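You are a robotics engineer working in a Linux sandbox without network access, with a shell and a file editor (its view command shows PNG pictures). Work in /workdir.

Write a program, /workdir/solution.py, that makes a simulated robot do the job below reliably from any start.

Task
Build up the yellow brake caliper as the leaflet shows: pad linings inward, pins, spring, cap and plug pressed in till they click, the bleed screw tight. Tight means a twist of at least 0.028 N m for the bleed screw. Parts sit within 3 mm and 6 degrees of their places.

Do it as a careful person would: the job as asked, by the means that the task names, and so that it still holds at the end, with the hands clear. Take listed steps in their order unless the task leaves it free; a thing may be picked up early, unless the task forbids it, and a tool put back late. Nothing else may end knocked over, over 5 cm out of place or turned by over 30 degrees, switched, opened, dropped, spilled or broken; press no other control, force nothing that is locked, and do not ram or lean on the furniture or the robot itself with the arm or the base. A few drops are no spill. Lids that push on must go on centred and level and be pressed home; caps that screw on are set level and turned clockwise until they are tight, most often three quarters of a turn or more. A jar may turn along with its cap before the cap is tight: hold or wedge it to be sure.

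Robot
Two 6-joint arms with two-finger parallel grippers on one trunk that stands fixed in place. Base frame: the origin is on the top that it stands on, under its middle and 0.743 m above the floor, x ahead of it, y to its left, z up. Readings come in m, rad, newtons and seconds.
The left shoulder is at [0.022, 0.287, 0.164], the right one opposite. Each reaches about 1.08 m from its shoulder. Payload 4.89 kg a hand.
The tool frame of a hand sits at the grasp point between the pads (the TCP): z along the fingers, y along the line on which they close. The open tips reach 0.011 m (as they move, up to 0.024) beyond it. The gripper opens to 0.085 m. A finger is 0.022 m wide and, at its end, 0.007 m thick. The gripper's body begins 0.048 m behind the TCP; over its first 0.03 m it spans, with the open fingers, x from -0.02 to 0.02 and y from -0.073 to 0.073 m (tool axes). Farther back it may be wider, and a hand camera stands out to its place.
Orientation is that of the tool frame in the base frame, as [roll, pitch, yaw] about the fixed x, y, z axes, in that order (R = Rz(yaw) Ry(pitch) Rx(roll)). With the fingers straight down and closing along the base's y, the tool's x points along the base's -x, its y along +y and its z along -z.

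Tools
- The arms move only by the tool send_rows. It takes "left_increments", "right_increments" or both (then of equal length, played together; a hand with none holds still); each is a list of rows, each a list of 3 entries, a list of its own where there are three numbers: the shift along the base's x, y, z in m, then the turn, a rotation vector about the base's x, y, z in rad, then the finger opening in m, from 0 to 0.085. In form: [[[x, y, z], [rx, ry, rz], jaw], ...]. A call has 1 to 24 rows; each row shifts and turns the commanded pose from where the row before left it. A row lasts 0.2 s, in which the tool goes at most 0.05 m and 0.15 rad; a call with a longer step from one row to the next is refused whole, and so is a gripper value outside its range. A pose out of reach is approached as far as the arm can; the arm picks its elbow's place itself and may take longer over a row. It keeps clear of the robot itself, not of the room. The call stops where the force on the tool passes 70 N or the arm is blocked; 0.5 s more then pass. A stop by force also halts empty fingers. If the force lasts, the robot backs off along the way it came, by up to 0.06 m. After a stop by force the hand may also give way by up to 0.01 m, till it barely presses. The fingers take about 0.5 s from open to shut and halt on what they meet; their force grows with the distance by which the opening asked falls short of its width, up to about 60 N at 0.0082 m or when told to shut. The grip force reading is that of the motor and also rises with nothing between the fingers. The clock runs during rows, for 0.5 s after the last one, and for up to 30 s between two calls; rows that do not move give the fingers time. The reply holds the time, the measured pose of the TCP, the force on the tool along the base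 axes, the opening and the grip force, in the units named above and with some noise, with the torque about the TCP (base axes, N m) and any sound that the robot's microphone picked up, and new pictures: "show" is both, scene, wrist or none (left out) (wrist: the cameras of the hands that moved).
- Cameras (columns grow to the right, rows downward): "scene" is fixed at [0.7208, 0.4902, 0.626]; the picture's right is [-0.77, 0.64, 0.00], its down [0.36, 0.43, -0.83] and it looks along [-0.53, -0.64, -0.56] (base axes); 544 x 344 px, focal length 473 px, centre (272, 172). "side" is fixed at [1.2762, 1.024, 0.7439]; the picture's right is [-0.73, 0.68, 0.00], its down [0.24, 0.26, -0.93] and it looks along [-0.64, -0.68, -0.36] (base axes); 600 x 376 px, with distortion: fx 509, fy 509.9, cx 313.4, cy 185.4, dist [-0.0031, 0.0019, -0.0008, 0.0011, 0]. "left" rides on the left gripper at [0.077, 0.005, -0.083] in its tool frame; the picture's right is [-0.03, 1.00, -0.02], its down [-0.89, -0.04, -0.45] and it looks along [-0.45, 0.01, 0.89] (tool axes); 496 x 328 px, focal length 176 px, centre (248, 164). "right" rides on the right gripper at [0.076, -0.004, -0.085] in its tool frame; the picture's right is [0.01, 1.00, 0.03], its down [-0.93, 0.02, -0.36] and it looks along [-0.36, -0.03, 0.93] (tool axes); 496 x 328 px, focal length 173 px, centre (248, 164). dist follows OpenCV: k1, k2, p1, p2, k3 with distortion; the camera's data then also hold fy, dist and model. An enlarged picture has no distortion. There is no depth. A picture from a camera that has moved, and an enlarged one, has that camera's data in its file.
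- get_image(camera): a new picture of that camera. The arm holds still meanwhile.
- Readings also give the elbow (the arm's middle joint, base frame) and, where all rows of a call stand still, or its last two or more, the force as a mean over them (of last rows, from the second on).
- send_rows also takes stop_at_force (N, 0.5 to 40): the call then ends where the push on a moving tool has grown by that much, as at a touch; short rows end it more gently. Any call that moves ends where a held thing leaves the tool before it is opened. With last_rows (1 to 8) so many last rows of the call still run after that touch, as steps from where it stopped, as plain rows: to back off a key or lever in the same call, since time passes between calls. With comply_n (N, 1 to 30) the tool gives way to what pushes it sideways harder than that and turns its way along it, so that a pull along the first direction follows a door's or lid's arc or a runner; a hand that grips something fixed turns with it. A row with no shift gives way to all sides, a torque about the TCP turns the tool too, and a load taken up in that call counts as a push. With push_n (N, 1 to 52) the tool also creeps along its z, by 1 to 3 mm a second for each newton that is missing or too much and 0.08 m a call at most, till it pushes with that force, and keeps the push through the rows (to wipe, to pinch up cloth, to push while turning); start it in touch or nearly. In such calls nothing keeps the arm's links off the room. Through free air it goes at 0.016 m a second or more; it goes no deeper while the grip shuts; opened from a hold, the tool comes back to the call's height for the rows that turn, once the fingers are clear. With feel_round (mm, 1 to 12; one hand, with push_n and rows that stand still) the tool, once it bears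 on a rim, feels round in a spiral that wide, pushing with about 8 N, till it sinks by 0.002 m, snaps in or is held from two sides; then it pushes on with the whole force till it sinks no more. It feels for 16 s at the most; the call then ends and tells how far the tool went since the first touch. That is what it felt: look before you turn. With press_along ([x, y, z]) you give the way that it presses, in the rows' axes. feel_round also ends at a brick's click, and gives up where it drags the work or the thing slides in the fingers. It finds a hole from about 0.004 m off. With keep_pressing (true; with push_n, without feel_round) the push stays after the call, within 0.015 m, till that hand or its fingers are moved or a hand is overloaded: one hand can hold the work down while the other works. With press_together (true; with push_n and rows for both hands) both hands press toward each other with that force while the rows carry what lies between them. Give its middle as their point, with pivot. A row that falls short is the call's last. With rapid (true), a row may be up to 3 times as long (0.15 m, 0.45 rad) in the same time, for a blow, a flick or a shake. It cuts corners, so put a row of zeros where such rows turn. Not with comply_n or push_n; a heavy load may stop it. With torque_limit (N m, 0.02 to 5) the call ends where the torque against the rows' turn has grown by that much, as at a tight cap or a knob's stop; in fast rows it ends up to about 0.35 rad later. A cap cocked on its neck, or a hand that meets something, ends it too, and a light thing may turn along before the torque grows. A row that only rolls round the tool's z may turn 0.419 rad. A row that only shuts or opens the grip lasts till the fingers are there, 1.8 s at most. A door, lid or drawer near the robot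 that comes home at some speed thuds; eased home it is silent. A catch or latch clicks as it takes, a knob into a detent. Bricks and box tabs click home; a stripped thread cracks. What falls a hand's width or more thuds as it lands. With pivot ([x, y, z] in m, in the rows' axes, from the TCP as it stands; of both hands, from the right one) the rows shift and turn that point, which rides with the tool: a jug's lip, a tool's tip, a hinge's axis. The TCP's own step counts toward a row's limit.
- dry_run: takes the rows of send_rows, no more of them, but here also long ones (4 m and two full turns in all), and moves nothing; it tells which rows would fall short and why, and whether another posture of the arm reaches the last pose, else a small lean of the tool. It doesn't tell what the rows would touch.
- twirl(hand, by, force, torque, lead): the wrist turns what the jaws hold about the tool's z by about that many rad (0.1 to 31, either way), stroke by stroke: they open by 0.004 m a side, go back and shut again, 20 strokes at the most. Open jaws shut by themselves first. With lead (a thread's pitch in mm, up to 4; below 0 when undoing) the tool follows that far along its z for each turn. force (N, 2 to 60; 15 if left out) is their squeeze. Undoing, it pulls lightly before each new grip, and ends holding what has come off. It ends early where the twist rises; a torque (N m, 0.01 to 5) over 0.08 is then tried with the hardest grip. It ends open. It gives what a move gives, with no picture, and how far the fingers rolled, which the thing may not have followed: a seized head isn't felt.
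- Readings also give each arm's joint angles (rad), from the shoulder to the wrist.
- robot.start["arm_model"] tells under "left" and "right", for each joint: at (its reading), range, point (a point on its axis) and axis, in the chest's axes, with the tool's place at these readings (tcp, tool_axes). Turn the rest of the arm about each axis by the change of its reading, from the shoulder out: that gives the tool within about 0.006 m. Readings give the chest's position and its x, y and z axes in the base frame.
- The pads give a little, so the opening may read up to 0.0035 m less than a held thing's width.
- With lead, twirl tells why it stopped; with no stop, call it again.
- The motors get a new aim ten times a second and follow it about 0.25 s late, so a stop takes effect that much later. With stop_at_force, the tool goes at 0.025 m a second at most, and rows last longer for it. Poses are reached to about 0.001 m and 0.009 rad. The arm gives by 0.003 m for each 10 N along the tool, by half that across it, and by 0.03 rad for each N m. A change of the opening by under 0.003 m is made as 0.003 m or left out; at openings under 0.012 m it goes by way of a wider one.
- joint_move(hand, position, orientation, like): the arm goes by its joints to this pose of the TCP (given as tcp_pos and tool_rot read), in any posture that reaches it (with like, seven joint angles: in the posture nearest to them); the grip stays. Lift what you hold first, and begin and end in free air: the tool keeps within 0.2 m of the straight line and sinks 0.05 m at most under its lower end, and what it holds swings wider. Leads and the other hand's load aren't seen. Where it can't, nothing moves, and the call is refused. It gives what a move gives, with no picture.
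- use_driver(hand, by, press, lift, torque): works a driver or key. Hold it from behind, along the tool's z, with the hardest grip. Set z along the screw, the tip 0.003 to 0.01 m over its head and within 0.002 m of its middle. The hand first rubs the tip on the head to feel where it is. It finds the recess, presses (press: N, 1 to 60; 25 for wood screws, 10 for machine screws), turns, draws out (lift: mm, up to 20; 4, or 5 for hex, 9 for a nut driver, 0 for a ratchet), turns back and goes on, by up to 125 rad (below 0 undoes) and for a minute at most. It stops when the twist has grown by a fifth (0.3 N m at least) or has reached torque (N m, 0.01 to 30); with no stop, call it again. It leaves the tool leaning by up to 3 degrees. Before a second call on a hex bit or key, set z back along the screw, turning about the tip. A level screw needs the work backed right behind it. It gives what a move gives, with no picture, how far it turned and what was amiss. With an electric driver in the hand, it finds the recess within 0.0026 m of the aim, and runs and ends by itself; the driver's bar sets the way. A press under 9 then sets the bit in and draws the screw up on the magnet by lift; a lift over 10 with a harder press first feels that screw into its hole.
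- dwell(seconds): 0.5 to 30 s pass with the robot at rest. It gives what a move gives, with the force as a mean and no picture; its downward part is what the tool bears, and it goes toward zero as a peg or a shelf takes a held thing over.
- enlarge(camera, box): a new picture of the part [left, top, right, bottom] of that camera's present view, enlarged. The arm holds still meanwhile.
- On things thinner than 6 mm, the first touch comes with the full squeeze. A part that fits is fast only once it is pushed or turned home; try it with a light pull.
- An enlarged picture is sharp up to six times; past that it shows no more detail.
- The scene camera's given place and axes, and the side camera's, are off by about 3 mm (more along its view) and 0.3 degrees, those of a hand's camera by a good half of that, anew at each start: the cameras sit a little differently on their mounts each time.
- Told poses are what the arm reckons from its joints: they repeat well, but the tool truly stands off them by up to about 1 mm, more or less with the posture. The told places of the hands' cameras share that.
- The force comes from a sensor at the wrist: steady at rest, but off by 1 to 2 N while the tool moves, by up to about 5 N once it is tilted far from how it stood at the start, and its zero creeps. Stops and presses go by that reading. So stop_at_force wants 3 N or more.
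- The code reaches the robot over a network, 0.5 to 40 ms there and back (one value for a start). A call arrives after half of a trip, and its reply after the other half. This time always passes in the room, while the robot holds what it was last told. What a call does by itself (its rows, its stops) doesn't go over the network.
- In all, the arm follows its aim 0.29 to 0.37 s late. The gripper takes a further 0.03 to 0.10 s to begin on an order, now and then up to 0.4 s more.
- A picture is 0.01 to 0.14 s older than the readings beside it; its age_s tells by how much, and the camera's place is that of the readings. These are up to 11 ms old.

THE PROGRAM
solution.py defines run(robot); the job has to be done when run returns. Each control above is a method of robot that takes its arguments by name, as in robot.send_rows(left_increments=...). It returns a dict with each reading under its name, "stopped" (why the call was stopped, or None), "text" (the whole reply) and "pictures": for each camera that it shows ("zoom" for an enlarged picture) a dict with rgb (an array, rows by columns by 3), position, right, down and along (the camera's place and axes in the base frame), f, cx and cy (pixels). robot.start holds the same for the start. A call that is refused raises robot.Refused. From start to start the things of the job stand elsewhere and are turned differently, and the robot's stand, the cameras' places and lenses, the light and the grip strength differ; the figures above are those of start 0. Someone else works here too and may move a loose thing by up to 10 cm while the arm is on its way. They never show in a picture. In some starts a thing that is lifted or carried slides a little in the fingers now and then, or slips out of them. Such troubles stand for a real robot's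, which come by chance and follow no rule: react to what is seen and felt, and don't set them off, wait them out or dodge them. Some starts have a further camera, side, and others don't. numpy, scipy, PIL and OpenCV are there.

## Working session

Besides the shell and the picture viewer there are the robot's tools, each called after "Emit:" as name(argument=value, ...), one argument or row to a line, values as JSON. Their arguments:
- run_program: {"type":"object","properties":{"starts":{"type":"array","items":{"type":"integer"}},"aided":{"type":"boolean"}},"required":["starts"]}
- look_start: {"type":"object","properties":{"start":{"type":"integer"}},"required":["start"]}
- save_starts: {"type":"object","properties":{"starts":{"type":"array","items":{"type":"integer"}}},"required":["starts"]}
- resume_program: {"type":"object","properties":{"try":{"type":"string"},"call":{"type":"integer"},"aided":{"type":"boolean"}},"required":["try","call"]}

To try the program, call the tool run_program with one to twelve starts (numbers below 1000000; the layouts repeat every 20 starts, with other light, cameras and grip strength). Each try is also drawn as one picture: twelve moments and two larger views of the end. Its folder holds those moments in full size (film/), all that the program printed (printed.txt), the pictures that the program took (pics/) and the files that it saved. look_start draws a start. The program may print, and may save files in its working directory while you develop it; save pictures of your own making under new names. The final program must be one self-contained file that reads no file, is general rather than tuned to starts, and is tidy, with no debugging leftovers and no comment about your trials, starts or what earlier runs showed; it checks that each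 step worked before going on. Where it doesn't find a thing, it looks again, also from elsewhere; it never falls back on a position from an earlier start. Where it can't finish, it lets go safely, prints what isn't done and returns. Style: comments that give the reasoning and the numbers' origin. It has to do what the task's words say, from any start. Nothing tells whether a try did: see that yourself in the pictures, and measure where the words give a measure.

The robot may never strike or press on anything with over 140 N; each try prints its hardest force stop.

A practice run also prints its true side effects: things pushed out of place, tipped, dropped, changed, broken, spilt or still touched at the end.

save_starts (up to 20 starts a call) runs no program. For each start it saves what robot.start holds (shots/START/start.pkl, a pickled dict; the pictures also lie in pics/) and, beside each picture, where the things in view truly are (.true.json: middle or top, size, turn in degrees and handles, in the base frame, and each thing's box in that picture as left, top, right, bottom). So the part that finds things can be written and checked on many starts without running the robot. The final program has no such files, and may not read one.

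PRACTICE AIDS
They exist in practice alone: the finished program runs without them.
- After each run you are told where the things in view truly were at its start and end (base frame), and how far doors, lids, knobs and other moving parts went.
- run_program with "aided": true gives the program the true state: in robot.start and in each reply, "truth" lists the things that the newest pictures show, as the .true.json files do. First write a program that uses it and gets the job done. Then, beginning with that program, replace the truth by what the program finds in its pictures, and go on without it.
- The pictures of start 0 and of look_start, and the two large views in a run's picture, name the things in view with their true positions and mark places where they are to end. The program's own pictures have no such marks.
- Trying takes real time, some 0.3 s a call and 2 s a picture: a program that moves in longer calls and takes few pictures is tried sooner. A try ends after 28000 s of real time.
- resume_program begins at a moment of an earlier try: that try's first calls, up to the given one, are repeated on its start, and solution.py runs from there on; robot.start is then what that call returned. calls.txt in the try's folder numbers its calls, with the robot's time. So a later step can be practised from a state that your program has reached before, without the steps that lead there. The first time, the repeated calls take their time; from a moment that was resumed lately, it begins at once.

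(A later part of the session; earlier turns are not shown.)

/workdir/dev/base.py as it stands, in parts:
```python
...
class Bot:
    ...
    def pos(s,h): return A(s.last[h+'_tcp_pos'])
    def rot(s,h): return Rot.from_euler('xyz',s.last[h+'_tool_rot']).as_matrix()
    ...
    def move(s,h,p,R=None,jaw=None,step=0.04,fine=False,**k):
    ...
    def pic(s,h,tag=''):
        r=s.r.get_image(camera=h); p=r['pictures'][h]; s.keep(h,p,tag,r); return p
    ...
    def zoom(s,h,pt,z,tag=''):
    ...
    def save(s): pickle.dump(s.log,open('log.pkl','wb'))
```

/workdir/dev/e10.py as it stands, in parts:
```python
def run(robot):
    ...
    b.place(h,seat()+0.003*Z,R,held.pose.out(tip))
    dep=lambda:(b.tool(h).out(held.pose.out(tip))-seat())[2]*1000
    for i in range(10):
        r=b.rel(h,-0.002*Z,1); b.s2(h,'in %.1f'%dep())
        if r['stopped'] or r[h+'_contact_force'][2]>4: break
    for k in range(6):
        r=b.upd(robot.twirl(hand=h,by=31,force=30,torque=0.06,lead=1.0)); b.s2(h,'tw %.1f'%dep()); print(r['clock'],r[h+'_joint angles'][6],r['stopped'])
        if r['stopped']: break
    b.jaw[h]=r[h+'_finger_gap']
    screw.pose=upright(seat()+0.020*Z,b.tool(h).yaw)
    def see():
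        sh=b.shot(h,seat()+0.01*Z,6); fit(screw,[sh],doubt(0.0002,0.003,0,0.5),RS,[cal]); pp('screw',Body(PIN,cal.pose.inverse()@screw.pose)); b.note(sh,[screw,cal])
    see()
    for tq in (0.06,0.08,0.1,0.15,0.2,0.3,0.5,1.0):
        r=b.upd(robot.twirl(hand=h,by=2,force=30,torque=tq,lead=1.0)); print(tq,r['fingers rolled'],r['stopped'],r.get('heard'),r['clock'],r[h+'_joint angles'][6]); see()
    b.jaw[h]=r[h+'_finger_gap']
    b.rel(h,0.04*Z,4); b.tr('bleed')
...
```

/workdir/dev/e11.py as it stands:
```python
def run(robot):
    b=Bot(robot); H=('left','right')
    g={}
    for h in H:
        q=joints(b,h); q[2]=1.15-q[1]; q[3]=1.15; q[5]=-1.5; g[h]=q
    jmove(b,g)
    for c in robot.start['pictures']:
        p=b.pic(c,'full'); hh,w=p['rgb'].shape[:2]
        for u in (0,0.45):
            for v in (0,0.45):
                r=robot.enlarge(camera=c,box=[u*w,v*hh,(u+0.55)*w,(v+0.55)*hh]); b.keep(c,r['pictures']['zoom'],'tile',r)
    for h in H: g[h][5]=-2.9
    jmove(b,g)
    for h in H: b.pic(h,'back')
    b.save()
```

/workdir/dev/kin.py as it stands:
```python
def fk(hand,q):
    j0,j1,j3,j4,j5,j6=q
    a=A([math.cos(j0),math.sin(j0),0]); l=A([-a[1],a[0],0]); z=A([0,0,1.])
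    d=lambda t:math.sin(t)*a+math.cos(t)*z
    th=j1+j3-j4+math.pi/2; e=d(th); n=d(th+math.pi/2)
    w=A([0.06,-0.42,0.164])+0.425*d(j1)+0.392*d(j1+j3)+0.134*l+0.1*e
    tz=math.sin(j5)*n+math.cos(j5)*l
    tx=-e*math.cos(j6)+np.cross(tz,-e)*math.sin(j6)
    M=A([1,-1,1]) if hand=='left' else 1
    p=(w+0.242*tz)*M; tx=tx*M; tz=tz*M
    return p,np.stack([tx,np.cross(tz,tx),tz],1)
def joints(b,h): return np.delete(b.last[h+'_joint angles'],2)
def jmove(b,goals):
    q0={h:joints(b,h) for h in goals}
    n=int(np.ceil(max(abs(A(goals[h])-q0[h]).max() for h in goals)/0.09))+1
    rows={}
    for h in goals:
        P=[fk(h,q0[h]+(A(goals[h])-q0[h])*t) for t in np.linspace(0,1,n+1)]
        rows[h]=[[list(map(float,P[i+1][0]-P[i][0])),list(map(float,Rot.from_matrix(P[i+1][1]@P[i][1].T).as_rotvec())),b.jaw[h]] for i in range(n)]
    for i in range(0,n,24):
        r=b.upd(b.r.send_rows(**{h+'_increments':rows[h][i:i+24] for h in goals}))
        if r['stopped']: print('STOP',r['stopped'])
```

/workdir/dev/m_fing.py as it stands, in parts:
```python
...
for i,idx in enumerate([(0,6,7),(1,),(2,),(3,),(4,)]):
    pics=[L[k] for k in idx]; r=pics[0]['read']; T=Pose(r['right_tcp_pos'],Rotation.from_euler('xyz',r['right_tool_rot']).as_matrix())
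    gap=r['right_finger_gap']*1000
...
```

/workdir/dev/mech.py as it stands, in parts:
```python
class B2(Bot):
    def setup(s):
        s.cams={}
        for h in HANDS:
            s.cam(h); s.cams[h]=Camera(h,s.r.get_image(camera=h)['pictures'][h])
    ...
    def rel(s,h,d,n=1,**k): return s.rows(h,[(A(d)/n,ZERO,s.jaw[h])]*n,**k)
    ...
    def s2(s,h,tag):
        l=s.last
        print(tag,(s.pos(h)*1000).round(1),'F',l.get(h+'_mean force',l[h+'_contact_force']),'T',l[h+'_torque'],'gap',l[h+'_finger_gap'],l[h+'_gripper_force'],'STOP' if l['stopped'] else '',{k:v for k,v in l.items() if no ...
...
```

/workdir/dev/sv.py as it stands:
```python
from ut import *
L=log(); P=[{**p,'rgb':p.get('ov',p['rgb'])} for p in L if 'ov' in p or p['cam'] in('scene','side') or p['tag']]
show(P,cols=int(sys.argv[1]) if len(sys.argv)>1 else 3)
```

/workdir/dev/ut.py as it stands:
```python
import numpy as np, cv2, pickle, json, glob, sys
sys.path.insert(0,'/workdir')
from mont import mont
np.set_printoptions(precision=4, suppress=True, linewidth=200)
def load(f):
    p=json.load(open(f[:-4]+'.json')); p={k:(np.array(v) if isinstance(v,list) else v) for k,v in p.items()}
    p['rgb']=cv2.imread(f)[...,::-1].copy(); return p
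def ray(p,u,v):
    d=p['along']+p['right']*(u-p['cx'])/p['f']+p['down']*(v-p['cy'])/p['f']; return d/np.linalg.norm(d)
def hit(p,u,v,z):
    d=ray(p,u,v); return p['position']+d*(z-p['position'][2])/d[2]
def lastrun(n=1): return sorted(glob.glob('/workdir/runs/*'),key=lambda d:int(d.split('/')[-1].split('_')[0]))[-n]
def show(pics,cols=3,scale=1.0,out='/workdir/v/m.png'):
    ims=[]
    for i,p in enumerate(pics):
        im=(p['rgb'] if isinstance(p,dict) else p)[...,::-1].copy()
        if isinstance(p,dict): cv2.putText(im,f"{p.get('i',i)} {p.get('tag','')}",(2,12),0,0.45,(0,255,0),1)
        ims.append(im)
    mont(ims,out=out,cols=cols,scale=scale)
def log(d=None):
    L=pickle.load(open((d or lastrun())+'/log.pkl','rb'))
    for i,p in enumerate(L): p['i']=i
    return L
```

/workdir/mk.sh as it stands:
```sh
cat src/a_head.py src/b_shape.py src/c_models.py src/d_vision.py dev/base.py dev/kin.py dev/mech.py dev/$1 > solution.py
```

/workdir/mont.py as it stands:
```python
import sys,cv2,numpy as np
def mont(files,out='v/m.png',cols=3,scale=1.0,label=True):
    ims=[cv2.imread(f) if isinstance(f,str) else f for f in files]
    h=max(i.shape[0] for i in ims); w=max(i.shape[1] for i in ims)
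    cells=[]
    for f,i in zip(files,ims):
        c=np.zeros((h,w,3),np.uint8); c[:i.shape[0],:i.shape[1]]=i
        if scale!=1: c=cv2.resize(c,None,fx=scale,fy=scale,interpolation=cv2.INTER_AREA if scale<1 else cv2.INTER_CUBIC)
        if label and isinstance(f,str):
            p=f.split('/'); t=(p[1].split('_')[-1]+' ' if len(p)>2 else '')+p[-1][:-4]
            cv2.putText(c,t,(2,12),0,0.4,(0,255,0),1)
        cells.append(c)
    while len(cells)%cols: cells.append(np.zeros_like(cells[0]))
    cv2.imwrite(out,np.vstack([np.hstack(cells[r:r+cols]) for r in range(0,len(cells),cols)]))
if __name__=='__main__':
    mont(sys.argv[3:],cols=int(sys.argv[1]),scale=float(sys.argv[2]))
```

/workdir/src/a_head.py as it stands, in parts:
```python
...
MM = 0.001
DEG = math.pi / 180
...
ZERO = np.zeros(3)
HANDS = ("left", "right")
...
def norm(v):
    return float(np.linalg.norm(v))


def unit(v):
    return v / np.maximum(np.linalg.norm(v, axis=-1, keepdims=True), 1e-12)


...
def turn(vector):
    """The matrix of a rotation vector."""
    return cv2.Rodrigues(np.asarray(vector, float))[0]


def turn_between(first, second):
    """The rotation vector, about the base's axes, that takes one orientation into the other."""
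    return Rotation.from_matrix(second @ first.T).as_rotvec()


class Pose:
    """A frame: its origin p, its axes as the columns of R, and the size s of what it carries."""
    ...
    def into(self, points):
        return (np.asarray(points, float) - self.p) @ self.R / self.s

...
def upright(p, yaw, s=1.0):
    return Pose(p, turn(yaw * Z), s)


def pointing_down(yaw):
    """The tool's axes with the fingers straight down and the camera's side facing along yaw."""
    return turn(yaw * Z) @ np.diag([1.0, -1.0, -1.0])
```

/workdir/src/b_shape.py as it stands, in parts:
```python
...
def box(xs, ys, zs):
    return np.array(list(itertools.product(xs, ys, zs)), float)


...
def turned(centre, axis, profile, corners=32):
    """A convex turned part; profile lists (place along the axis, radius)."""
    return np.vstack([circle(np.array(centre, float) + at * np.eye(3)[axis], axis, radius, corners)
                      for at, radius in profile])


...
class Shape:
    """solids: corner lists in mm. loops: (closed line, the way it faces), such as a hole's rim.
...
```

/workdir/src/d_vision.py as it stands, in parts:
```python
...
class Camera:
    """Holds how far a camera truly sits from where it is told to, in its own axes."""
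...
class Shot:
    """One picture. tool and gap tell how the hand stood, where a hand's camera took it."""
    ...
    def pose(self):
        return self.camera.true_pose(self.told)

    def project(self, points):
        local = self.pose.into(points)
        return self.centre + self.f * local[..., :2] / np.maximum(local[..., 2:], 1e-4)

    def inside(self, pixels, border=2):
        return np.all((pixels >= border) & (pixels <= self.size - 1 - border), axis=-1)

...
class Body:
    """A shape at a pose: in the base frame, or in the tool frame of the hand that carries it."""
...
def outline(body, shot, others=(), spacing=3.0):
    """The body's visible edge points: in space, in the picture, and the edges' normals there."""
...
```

View /workdir/v/m.png

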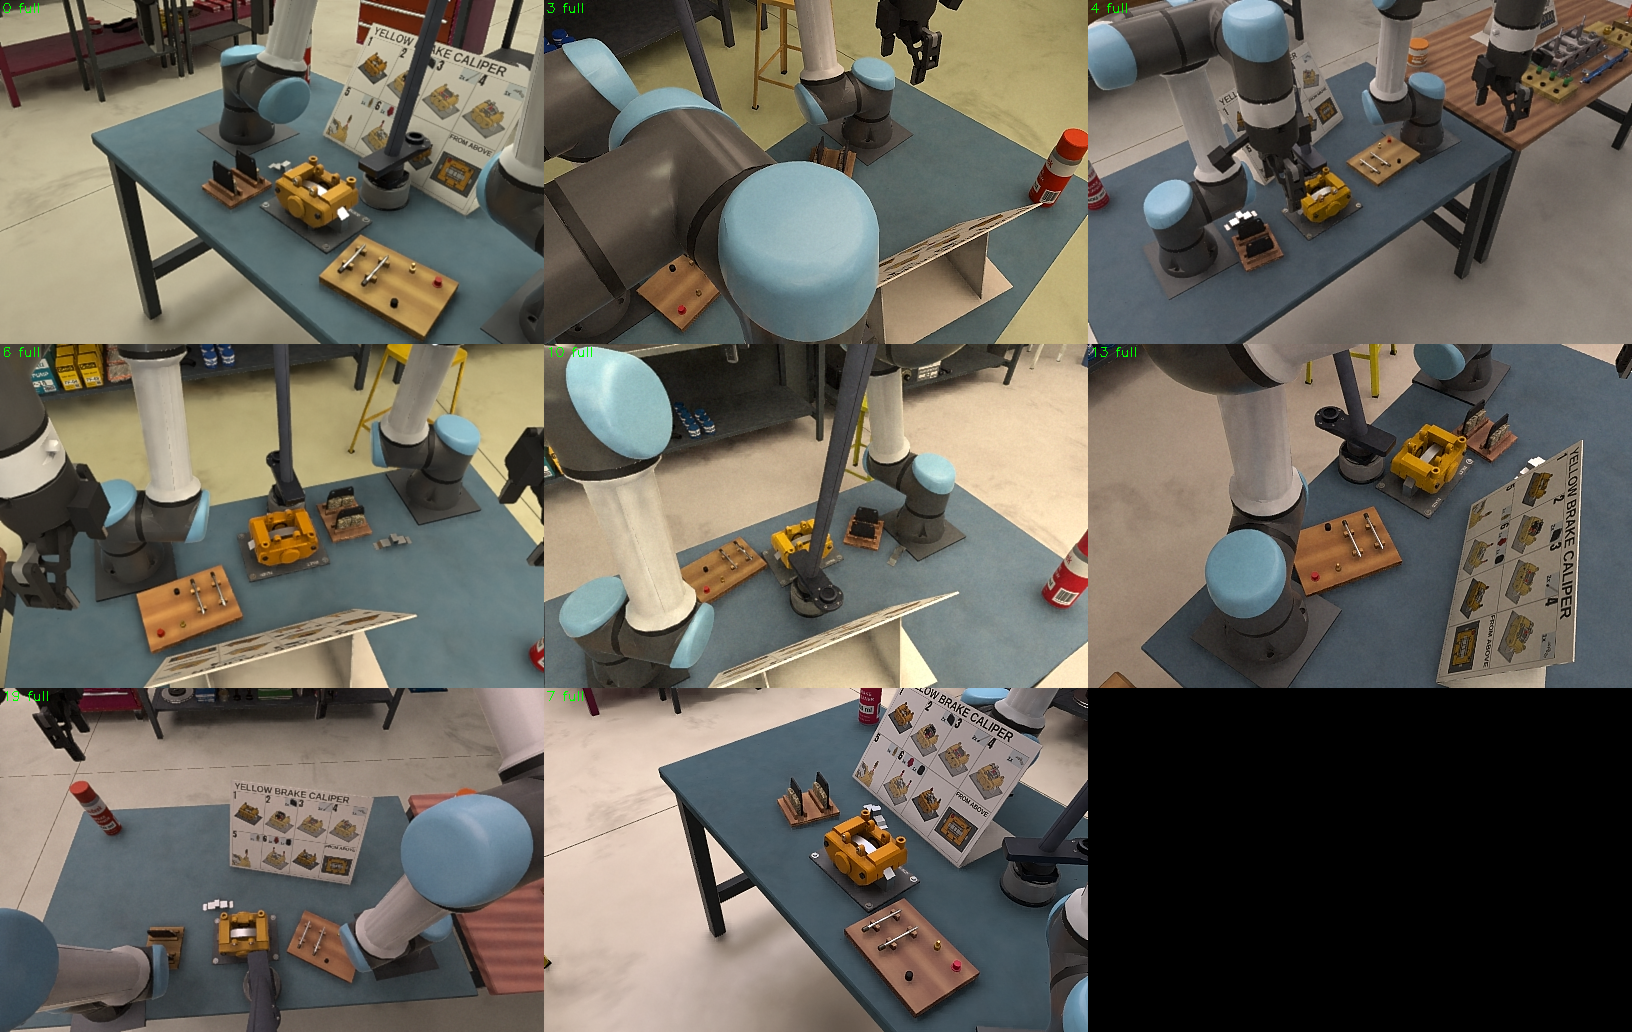

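```bash
cd /workdir/dev && cat > lib.py <<'E'
from ut import *
import os
src=''.join(open(f'/workdir/src/{f}').read() for f in sorted(os.listdir('/workdir/src')) if f.endswith('.py'))
exec(compile(src,'/tmp/all.py','exec')); open('/tmp/all.py','w').write(src)
A=np.array
def around(s):
    L=pickle.load(open(f'/workdir/data/around{s}.pkl','rb'))
    st=pickle.load(open(f'/workdir/shots/{s}/start.pkl','rb'))
    for c,p in st['pictures'].items(): L.append({**p,'cam':c,'tag':'start','read':st})
    cams={p['cam']:Camera(p['cam'],p) for p in L if p['tag']=='full'}
    S=[]
    for p in L:
        c=p['cam']; r=p['read']
        sh=Shot(cams[c],p,Pose(r[c+'_tcp_pos'],Rotation.from_euler('xyz',r[c+'_tool_rot']).as_matrix()),r[c+'_finger_gap']) if c in HANDS else Shot(cams[c],p)
        sh.tag=p['tag']; sh.read=r; S.append(sh)
    T={}
    for p in L:
        for t in p.get('truth') or []: T[(t['name'],tuple(t['centre']))]=t
    for f in glob.glob(f'/workdir/shots/{s}/pics/*.true.json'):
        for t in json.load(open(f))['things']: T[(t['name'],tuple(t['centre']))]=t
    return S,list(T.values())
def crop(sh,pt,half,out=400,bodies=(),txt=''):
    c=sh.project(A(pt,float)); r=half*sh.f/sh.pose.into(pt)[2]; k=out/2/r
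    M=A([[k,0,out/2-k*c[0]],[0,k,out/2-k*c[1]]])
    im=cv2.warpAffine(sh.rgb,M,(out,out),flags=cv2.INTER_CUBIC).clip(0,255).astype(np.uint8)
    for b in bodies:
        for u,v in outline(b,sh,bodies,3/k)[1]*k+M[:,2]:
            if 0<=u<out-1 and 0<=v<out-1: im[int(round(v)),int(round(u))]=(0,255,0)
    cv2.putText(im,txt,(2,out-6),0,0.45,(255,0,255),1)
    return im
def best(S,pt,n=3,b=30):
    pt=A(pt,float); o=sorted([s for s in S if s.inside(s.project(pt),b)],key=lambda s:-s.f/norm(s.pose.p-pt)); R={}
    for s in o: R.setdefault(s.camera.name,s)
    return list(R.values())[:n]
E
python3 -c "
from lib import *
mast=Body(Shape([turned(ZERO,2,[(0,50),(55,50)]),box((-70,85),(-25,25),(88,100))]),Pose())
P=[]
for s in (3,6,13,19):
    S,T=around(s)
    P+=[crop(sh,[0.07,0,0.08],0.17,400,[mast],f'{s} {sh.camera.name}') for sh in best(S,[0.07,0,0.08],4)]
show(P,cols=4)"
```

```text
(no output)
```

View /workdir/v/m.png

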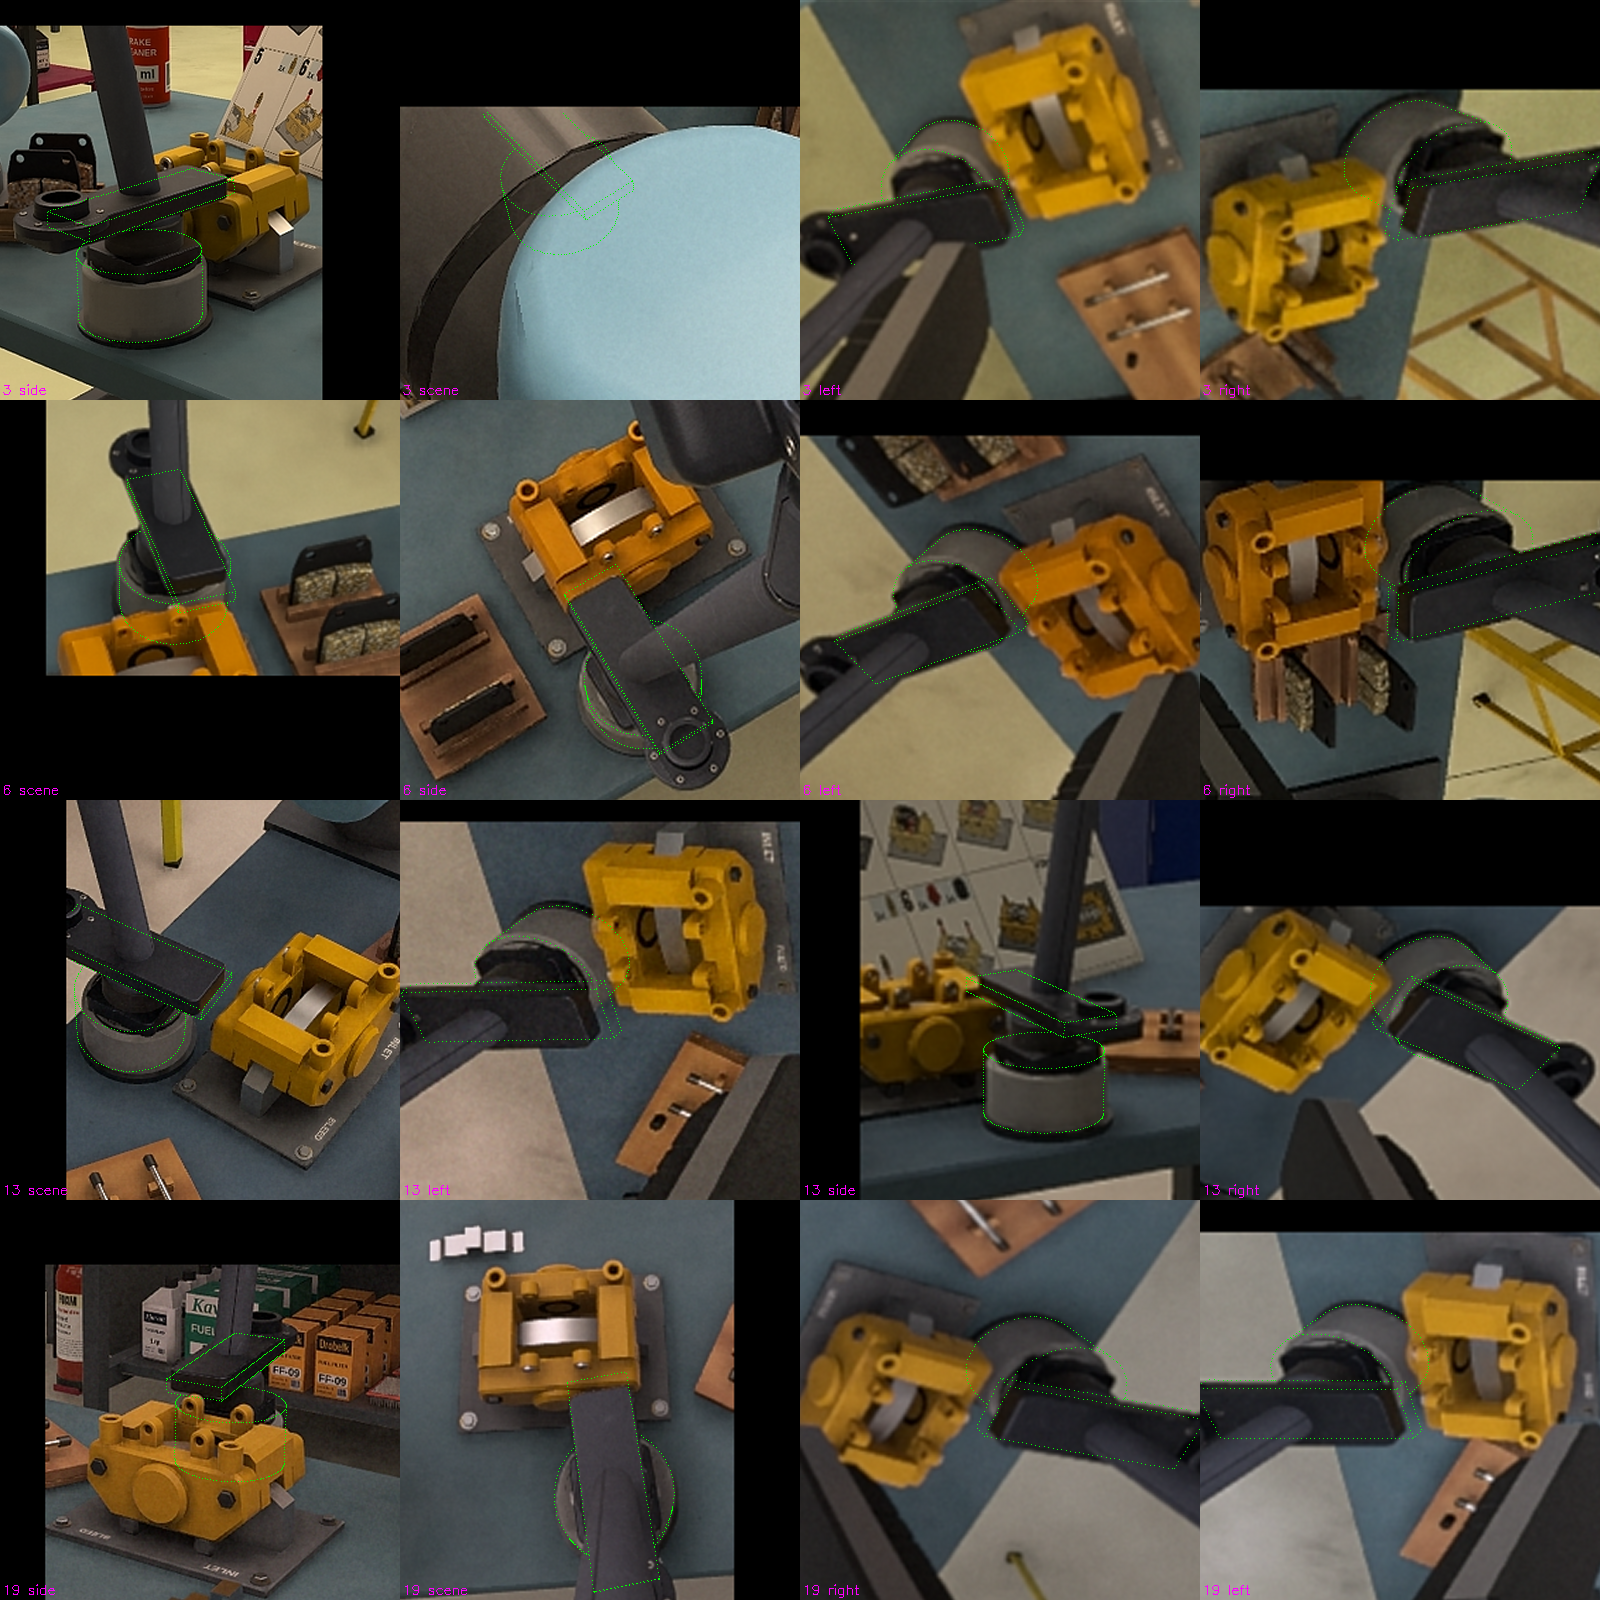

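```bash
cd /workdir && cat > dev/e12.py <<'E'
def run(robot):
    b=B2(robot); b.setup(); h='right'
    R=pointing_down(0)
    b.move('left',[0.4,0.4,0.4]); b.move(h,[0.45,-0.28,0.35],pointing_down(100*DEG)); b.move(h,[0.2,-0.05,0.25],pointing_down(20*DEG),0.0); b.move(h,[0.09,0,0.16],R)
    def ok(p,R,jaw=0.009):
        r=robot.dry_run(right_increments=[[list(map(float,A(p)-b.pos(h))),list(map(float,turn_between(b.rot(h),R))),jaw]])
        return not any('fall short' in k for k in r),r
    for jaw in (0.009,0.02):
      for lean in (0,10,20,30):
        out=[]
        for y in (-0.05,-0.035,-0.02,0,0.02,0.035,0.05):
            RR=R@turn(-lean*DEG*Y); lo,hi=-0.05,0.09
            for i in range(6):
                m=(lo+hi)/2
                if ok(A([m,y,0.092])-RR@[0,0,0.0165],RR,jaw)[0]: hi=m
                else: lo=m
            out.append(round(hi*1000))
        print(jaw,lean,out)
    for x in (0.07,0.05):
        b.move(h,[x,0,0.15],R)
        r=b.rel(h,-0.044*Z,12,stop_at_force=4); b.s2(h,'probe'); print(r['stopped'])
        b.zoom('side',b.pos(h),4)
        b.move(h,[x,0,0.15],R)
    b.move(h,[0.1,0,0.2],pointing_down(60*DEG)); b.pic(h,'top')
    b.save()
E
sh mk.sh e12.py
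```

```text
(no output)
```

Emit:
run_program(
  starts=[3],
  aided=true,
)

```text
start 3: the program ran to its end; ended at 18 s after 354 calls; force stops 0; side effects: bc pad1 is still touched; picture: runs/017_start3/film.png
truly, at the start (base frame, m): caliper pad middle [0.066, 0.225, 0.047], turned -52.0 degrees; caliper pad middle [0.12, 0.266, 0.047], turned -52.0 degrees; pad pin middle [0.129, -0.152, 0.029], turned -78.0 degrees; pad pin middle [0.139, -0.2, 0.029], turned -78.0 degrees; pad spring middle [0.265, 0.158, 0.01], turned -86.0 degrees; bleed screw middle [0.198, -0.237, 0.021], turned -24.0 degrees; dust cap middle [0.107, -0.25, 0.024], turned -46.0 degrees; inlet plug middle [0.208, -0.285, 0.018], turned -5.0 degrees; leaflet middle [0.494, 0.128, 0.13], turned -103.0 degrees; pad rack middle [0.093, 0.245, 0.012], turned -52.0 degrees
truly, at the end (base frame, m): caliper pad middle [0.072, 0.228, 0.053], turned -53.0 degrees; caliper pad middle [0.133, 0.271, 0.049], turned -53.0 degrees; pad pin middle [0.129, -0.152, 0.029], turned -78.0 degrees; pad pin middle [0.139, -0.2, 0.029], turned -78.0 degrees; pad spring middle [0.265, 0.158, 0.01], turned -86.0 degrees; bleed screw middle [0.198, -0.237, 0.021], turned -24.0 degrees; dust cap middle [0.107, -0.25, 0.024], turned -46.0 degrees; inlet plug middle [0.208, -0.285, 0.018], turned -5.0 degrees; small parts block middle [0.15, -0.223, 0.013], turned -78.0 degrees; leaflet middle [0.494, 0.128, 0.13], turned -103.0 degrees; brake cleaner can middle [0.538, 0.587, 0.111], turned -77.0 degrees; pad rack middle [0.098, 0.247, 0.015], turned -54.0 degrees
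STOP stopped in row 6 (left hand): the arm was blocked (upper arm on something outside); the commanded pose is now the measured one
0.009 0 [90, 90, 90, 90, 90, 90, 90]
0.009 10 [90, 90, 90, 90, 90, 90, 90]
0.009 20 [90, 90, 90, 90, 90, 90, 90]
0.009 30 [90, 90, 90, 90, 90, 90, 90]
0.02 0 [90, 90, 90, 90, 90, 90, 90]
0.02 10 [90, 90, 90, 90, 90, 90, 90]
0.02 20 [90, 90, 90, 90, 90, 90, 90]
0.02 30 [90, 90, 90, 90, 90, 90, 90]
probe [ 262.2 -107.7  229.3] F [0.0, 0.1, -0.3] T [-0.01, 0.01, 0.02] gap 0.0 44.7  {'the left upper arm leant on something, up to 35 N': '', 'hardest press of base, trunk or arm so far': '80 N', 'stops so far': 1}
None
probe [ 261.  -108.1  183.5] F [0.2, -0.1, 0.0] T [0.04, 0.03, 0.01] gap 0.0 45.0  {'the left upper arm leant on something, up to 34 N': '', 'hardest press of base, trunk or arm so far': '80 N', 'stops so far': 1}
None
```

```bash
cd /workdir/dev && python3 sv.py 3
```

```text
(no output)
```

View /workdir/v/m.png

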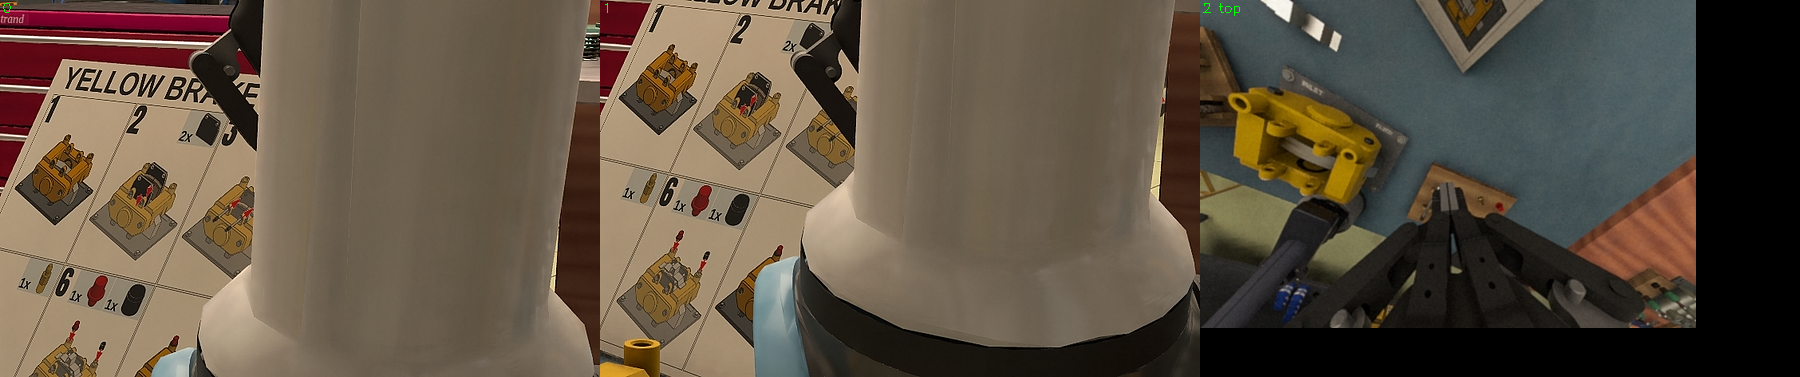

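```bash
cd /workdir/dev && cat > armv.py <<'E'
from lib import *
def frames(hand,q):
    j0,j1,j3,j4,j5,j6=q
    a=A([math.cos(j0),math.sin(j0),0]); l=A([-a[1],a[0],0])
    d=lambda t:math.sin(t)*a+math.cos(t)*Z
    th=j1+j3-j4+math.pi/2; e=d(th); n=d(th+math.pi/2); tz=math.sin(j5)*n+math.cos(j5)*l
    s=A([0.06,-0.42,0.164]); el=s+0.425*d(j1); w1=el+0.392*d(j1+j3); w2=w1+0.134*l; w3=w2+0.1*e
    C=[(s-0.164*Z,s+0.07*Z,0.06),(s+0.06*l,s+0.205*l,0.06),(s+0.138*l,el+0.138*l,0.045),(el+0.205*l,el-0.04*l,0.06),(el+0.007*l,w1+0.007*l,0.038),(w1-0.055*l,w2,0.04),(w2-0.055*e,w3,0.04),(w3-0.055*tz,w3+0.1*tz,0.04)]
    M=A([1,-1,1]) if hand=='left' else 1
    out=[]
    for p,q_,r in C:
        p=p*M;q_=q_*M; u=unit(q_-p); v=unit(np.cross(u,[0.3,0.5,0.1])); w=np.cross(u,v); t=np.linspace(0,2*math.pi,24,endpoint=False)[:,None]
        ring=r*(np.cos(t)*v+np.sin(t)*w); out.append(np.vstack([p+ring,q_+ring])/MM)
    return Body(Shape(out),Pose())
if __name__=='__main__':
  P=[]
  for s,c,h in ((0,'scene','right'),(3,'scene','left'),(1,'scene','right'),(13,'side','left'),(14,'scene','left'),(8,'side','right'),(15,'side','right'),(19,'side','left')):
    S,T=around(s); pt=A([0.06,0.36 if h=='left' else -0.36,0.15])
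    for sh in best([x for x in S if x.camera.name==c],pt,1,10):
        P.append(crop(sh,pt,0.19,400,[frames(h,np.delete(sh.read[h+'_joint angles'],2))],f'{s}'))
  show(P,cols=4)
E
python3 armv.py
```

```text
(no output)
```

View /workdir/v/m.png

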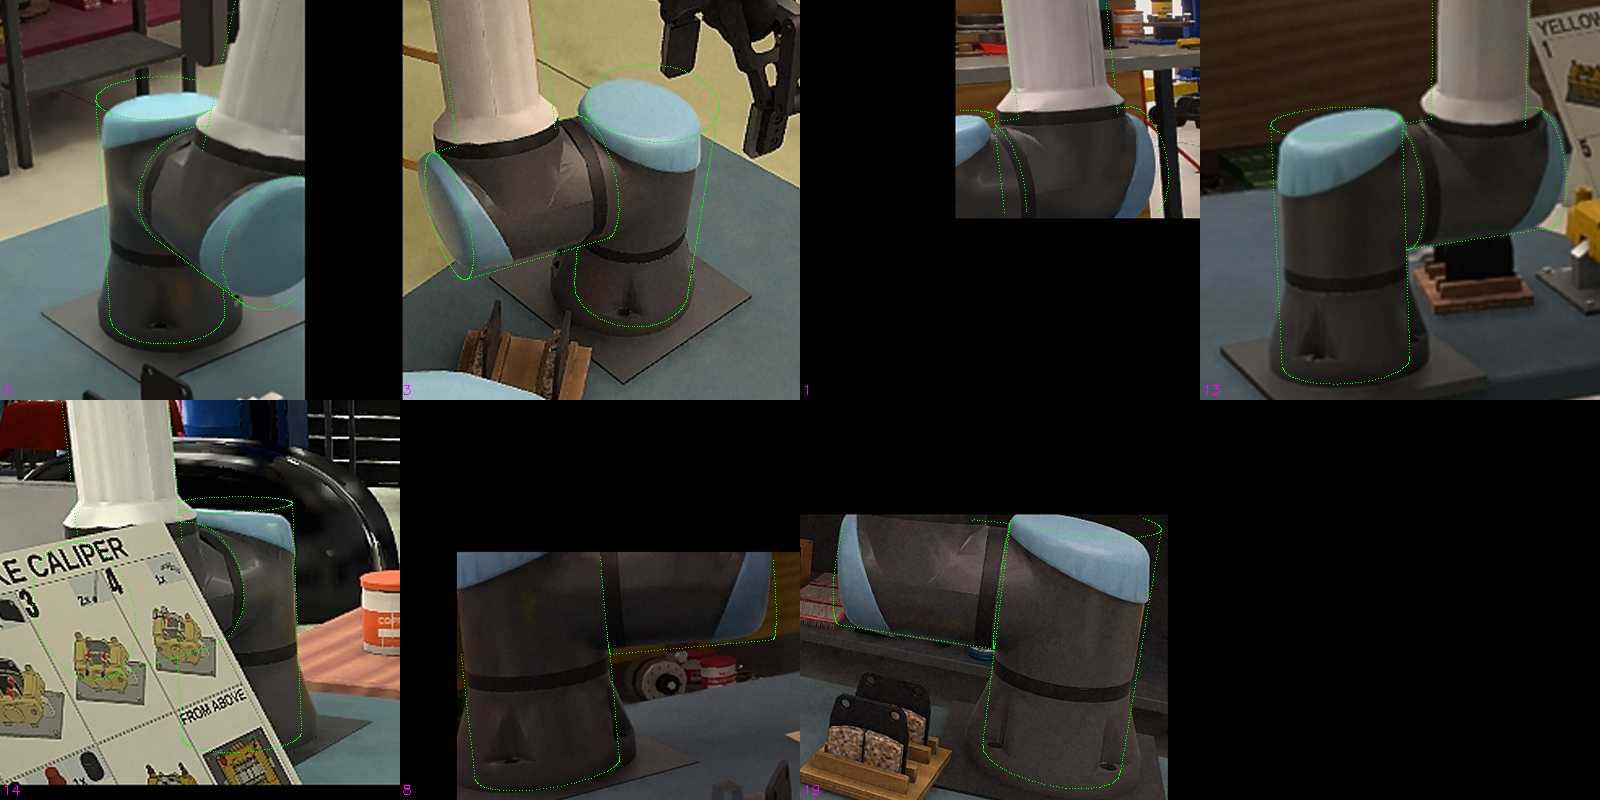

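```bash
cd /workdir/dev && cat fitdims.py | head -50; cat > leafv.py <<'E'
from lib import *
def leaflet(top=25,by=91,bx=160,sx=130,sy=20):
    return Shape([np.vstack([box((-197.5,197.5),(-90.5,-87.5),[0]),box((-197.5,197.5),(top,top+3),[250])]),box((-bx,bx),(-88,by),(0,3)),box((-sx,sx),(sy,sy+3),(0,170))])
if __name__=='__main__':
  P=[]
  for s,c in ((2,'right'),(3,'scene'),(8,'left'),(13,'left'),(11,'side'),(18,'left'),(6,'scene'),(19,'left')):
    S,T=around(s); t=[t for t in T if t['name']=='leaflet'][0]; print(s,t['size'],A(t['size'])/t['size'][0])
    b=Body(leaflet(),upright([*t['centre'][:2],t['foot_top_z'][0]],t['yaw']*DEG,t['size'][0]/0.395))
    for sh in best([x for x in S if x.camera.name==c and x.tag!='tile'],t['centre'],1,10):
        P.append(crop(sh,t['centre'],0.27,480,[b],f'{s}'))
  show(P,cols=4)
E
python3 leafv.py
```

```text
from ut import *
exec(open('../src/a_head.py').read()); exec(open('../src/b_shape.py').read())
from scipy.optimize import least_squares
def camof(p,m,e=np.zeros(6)):
    C=np.stack([p['right'],p['down'],p['along']],1)
    return p['position']+C@m[:3]+e[:3], C@turn(m[3:])
def proj(p,m,Xs,e=np.zeros(6)):
    c,C=camof(p,m,e); q=(Xs-c)@C
    return np.stack([p['cx']-0.5+p['f']*q[...,0]/q[...,2],p['cy']-0.5+p['f']*q[...,1]/q[...,2]],-1)
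def search(p,uv,n,rng):
    if 'sm' not in p: p['sm']=cv2.GaussianBlur(p['rgb'].astype(np.float32),(0,0),0.7)
    s=np.arange(-rng-1,rng+1.01,0.5); t=n[:,::-1]*[1,-1]
    prof=0
    for k in(-1.5,0,1.5):
        q=(uv[:,None]+s[None,:,None]*n[:,None]+k*t[:,None]).astype(np.float32)
        prof=prof+cv2.remap(p['sm'],q[...,0],q[...,1],cv2.INTER_LINEAR,borderMode=cv2.BORDER_REPLICATE)/3
    g=np.linalg.norm(prof[:,2:]-prof[:,:-2],axis=2); s=s[1:-1]
    pk=(g[:,1:-1]>=g[:,2:])&(g[:,1:-1]>g[:,:-2])
    sc=np.sqrt(g[:,1:-1])*pk*np.exp(-0.5*(s[1:-1]/(0.7*rng))**2)
    k=sc.argmax(1)+1; i=np.arange(len(k)); a,b,c=g[i,k-1],g[i,k],g[i,k+1]
    off=s[k]+0.25*(a-c)/np.minimum(a-2*b+c,-1e-6)
    return off,b*(sc.max(1)>0)
def bary(shape_fn,D,names,pts,sh):
    # derivative of each sample wrt the dimensions, via its edge's ends
    from scipy.spatial import cKDTree
    def allpts(D):
        so,lo,bl=shape_fn(D); return np.vstack(list(so)+[l for l,_ in lo])*MM
    P0=allpts(D); tr=cKDTree(P0); ia=tr.query(sh.start)[1]; ib=tr.query(sh.end)[1]
    dP=np.stack([(allpts({**D,n:D[n]+0.01})-P0)/0.01 for n in names],-1) if names else np.zeros((len(P0),3,0))
    run=sh.end-sh.start; L2=(run**2).sum(1)
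    out=[]
    for P in pts:
        t=(((P[:,None]-sh.start)*run).sum(2)/L2).clip(0,1)
        d=np.linalg.norm(P[:,None]-sh.start-t[...,None]*run,axis=2); e=d.argmin(1); t=t[np.arange(len(P)),e][:,None,None]
        out.append(dP[ia[e]]*(1-t)+dP[ib[e]]*t)
    return out
def fitdims(shape_fn,D,names,pose,pics,m,free=(0,1,2,5),fitmount=True,ranges=(8,6,4,3,2,2),esig=0.0002):
    D=dict(D); m=np.array(m,float); E=np.zeros((len(pics),3))
    for rng in ranges:
        sh=Shape(*shape_fn(D)); data=[]
        for p,e in zip(pics,E):
            c,C=camof(p,m,e); dist=norm(c-pose.p)
            P,T=sh.edges(pose.into(c),3*dist/p['f'])
            uv=proj(p,m,pose.out(P),e); t=unit(proj(p,m,pose.out(P+T*1e-4),e)-uv); n=t[:,::-1]*[1,-1]
            H,W=p['rgb'].shape[:2]; ok=(uv>3).all(1)&(uv<[W-4,H-4]).all(1)
            P,uv,n=P[ok],uv[ok],n[ok]
            if len(P)==0: data.append((P,uv,n,np.zeros(0))); continue
            off,g=search(p,uv,n,rng); ok=g>3
            data.append((P[ok],(uv+off[:,None]*n)[ok],n[ok],np.minimum(g[ok]/15,1)))
        dPs=bary(shape_fn,D,names,[d[0] for d in data],sh); nd=len(names)
2 [0.395, 0.181, 0.25] [1.     0.4582 0.6329]
3 [0.421, 0.193, 0.266] [1.     0.4584 0.6318]
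8 [0.447, 0.205, 0.283] [1.     0.4586 0.6331]
13 [0.394, 0.181, 0.249] [1.     0.4594 0.632 ]
11 [0.424, 0.195, 0.268] [1.     0.4599 0.6321]
18 [0.405, 0.186, 0.256] [1.     0.4593 0.6321]
6 [0.431, 0.198, 0.273] [1.     0.4594 0.6334]
19 [0.423, 0.194, 0.267] [1.     0.4586 0.6312]
```

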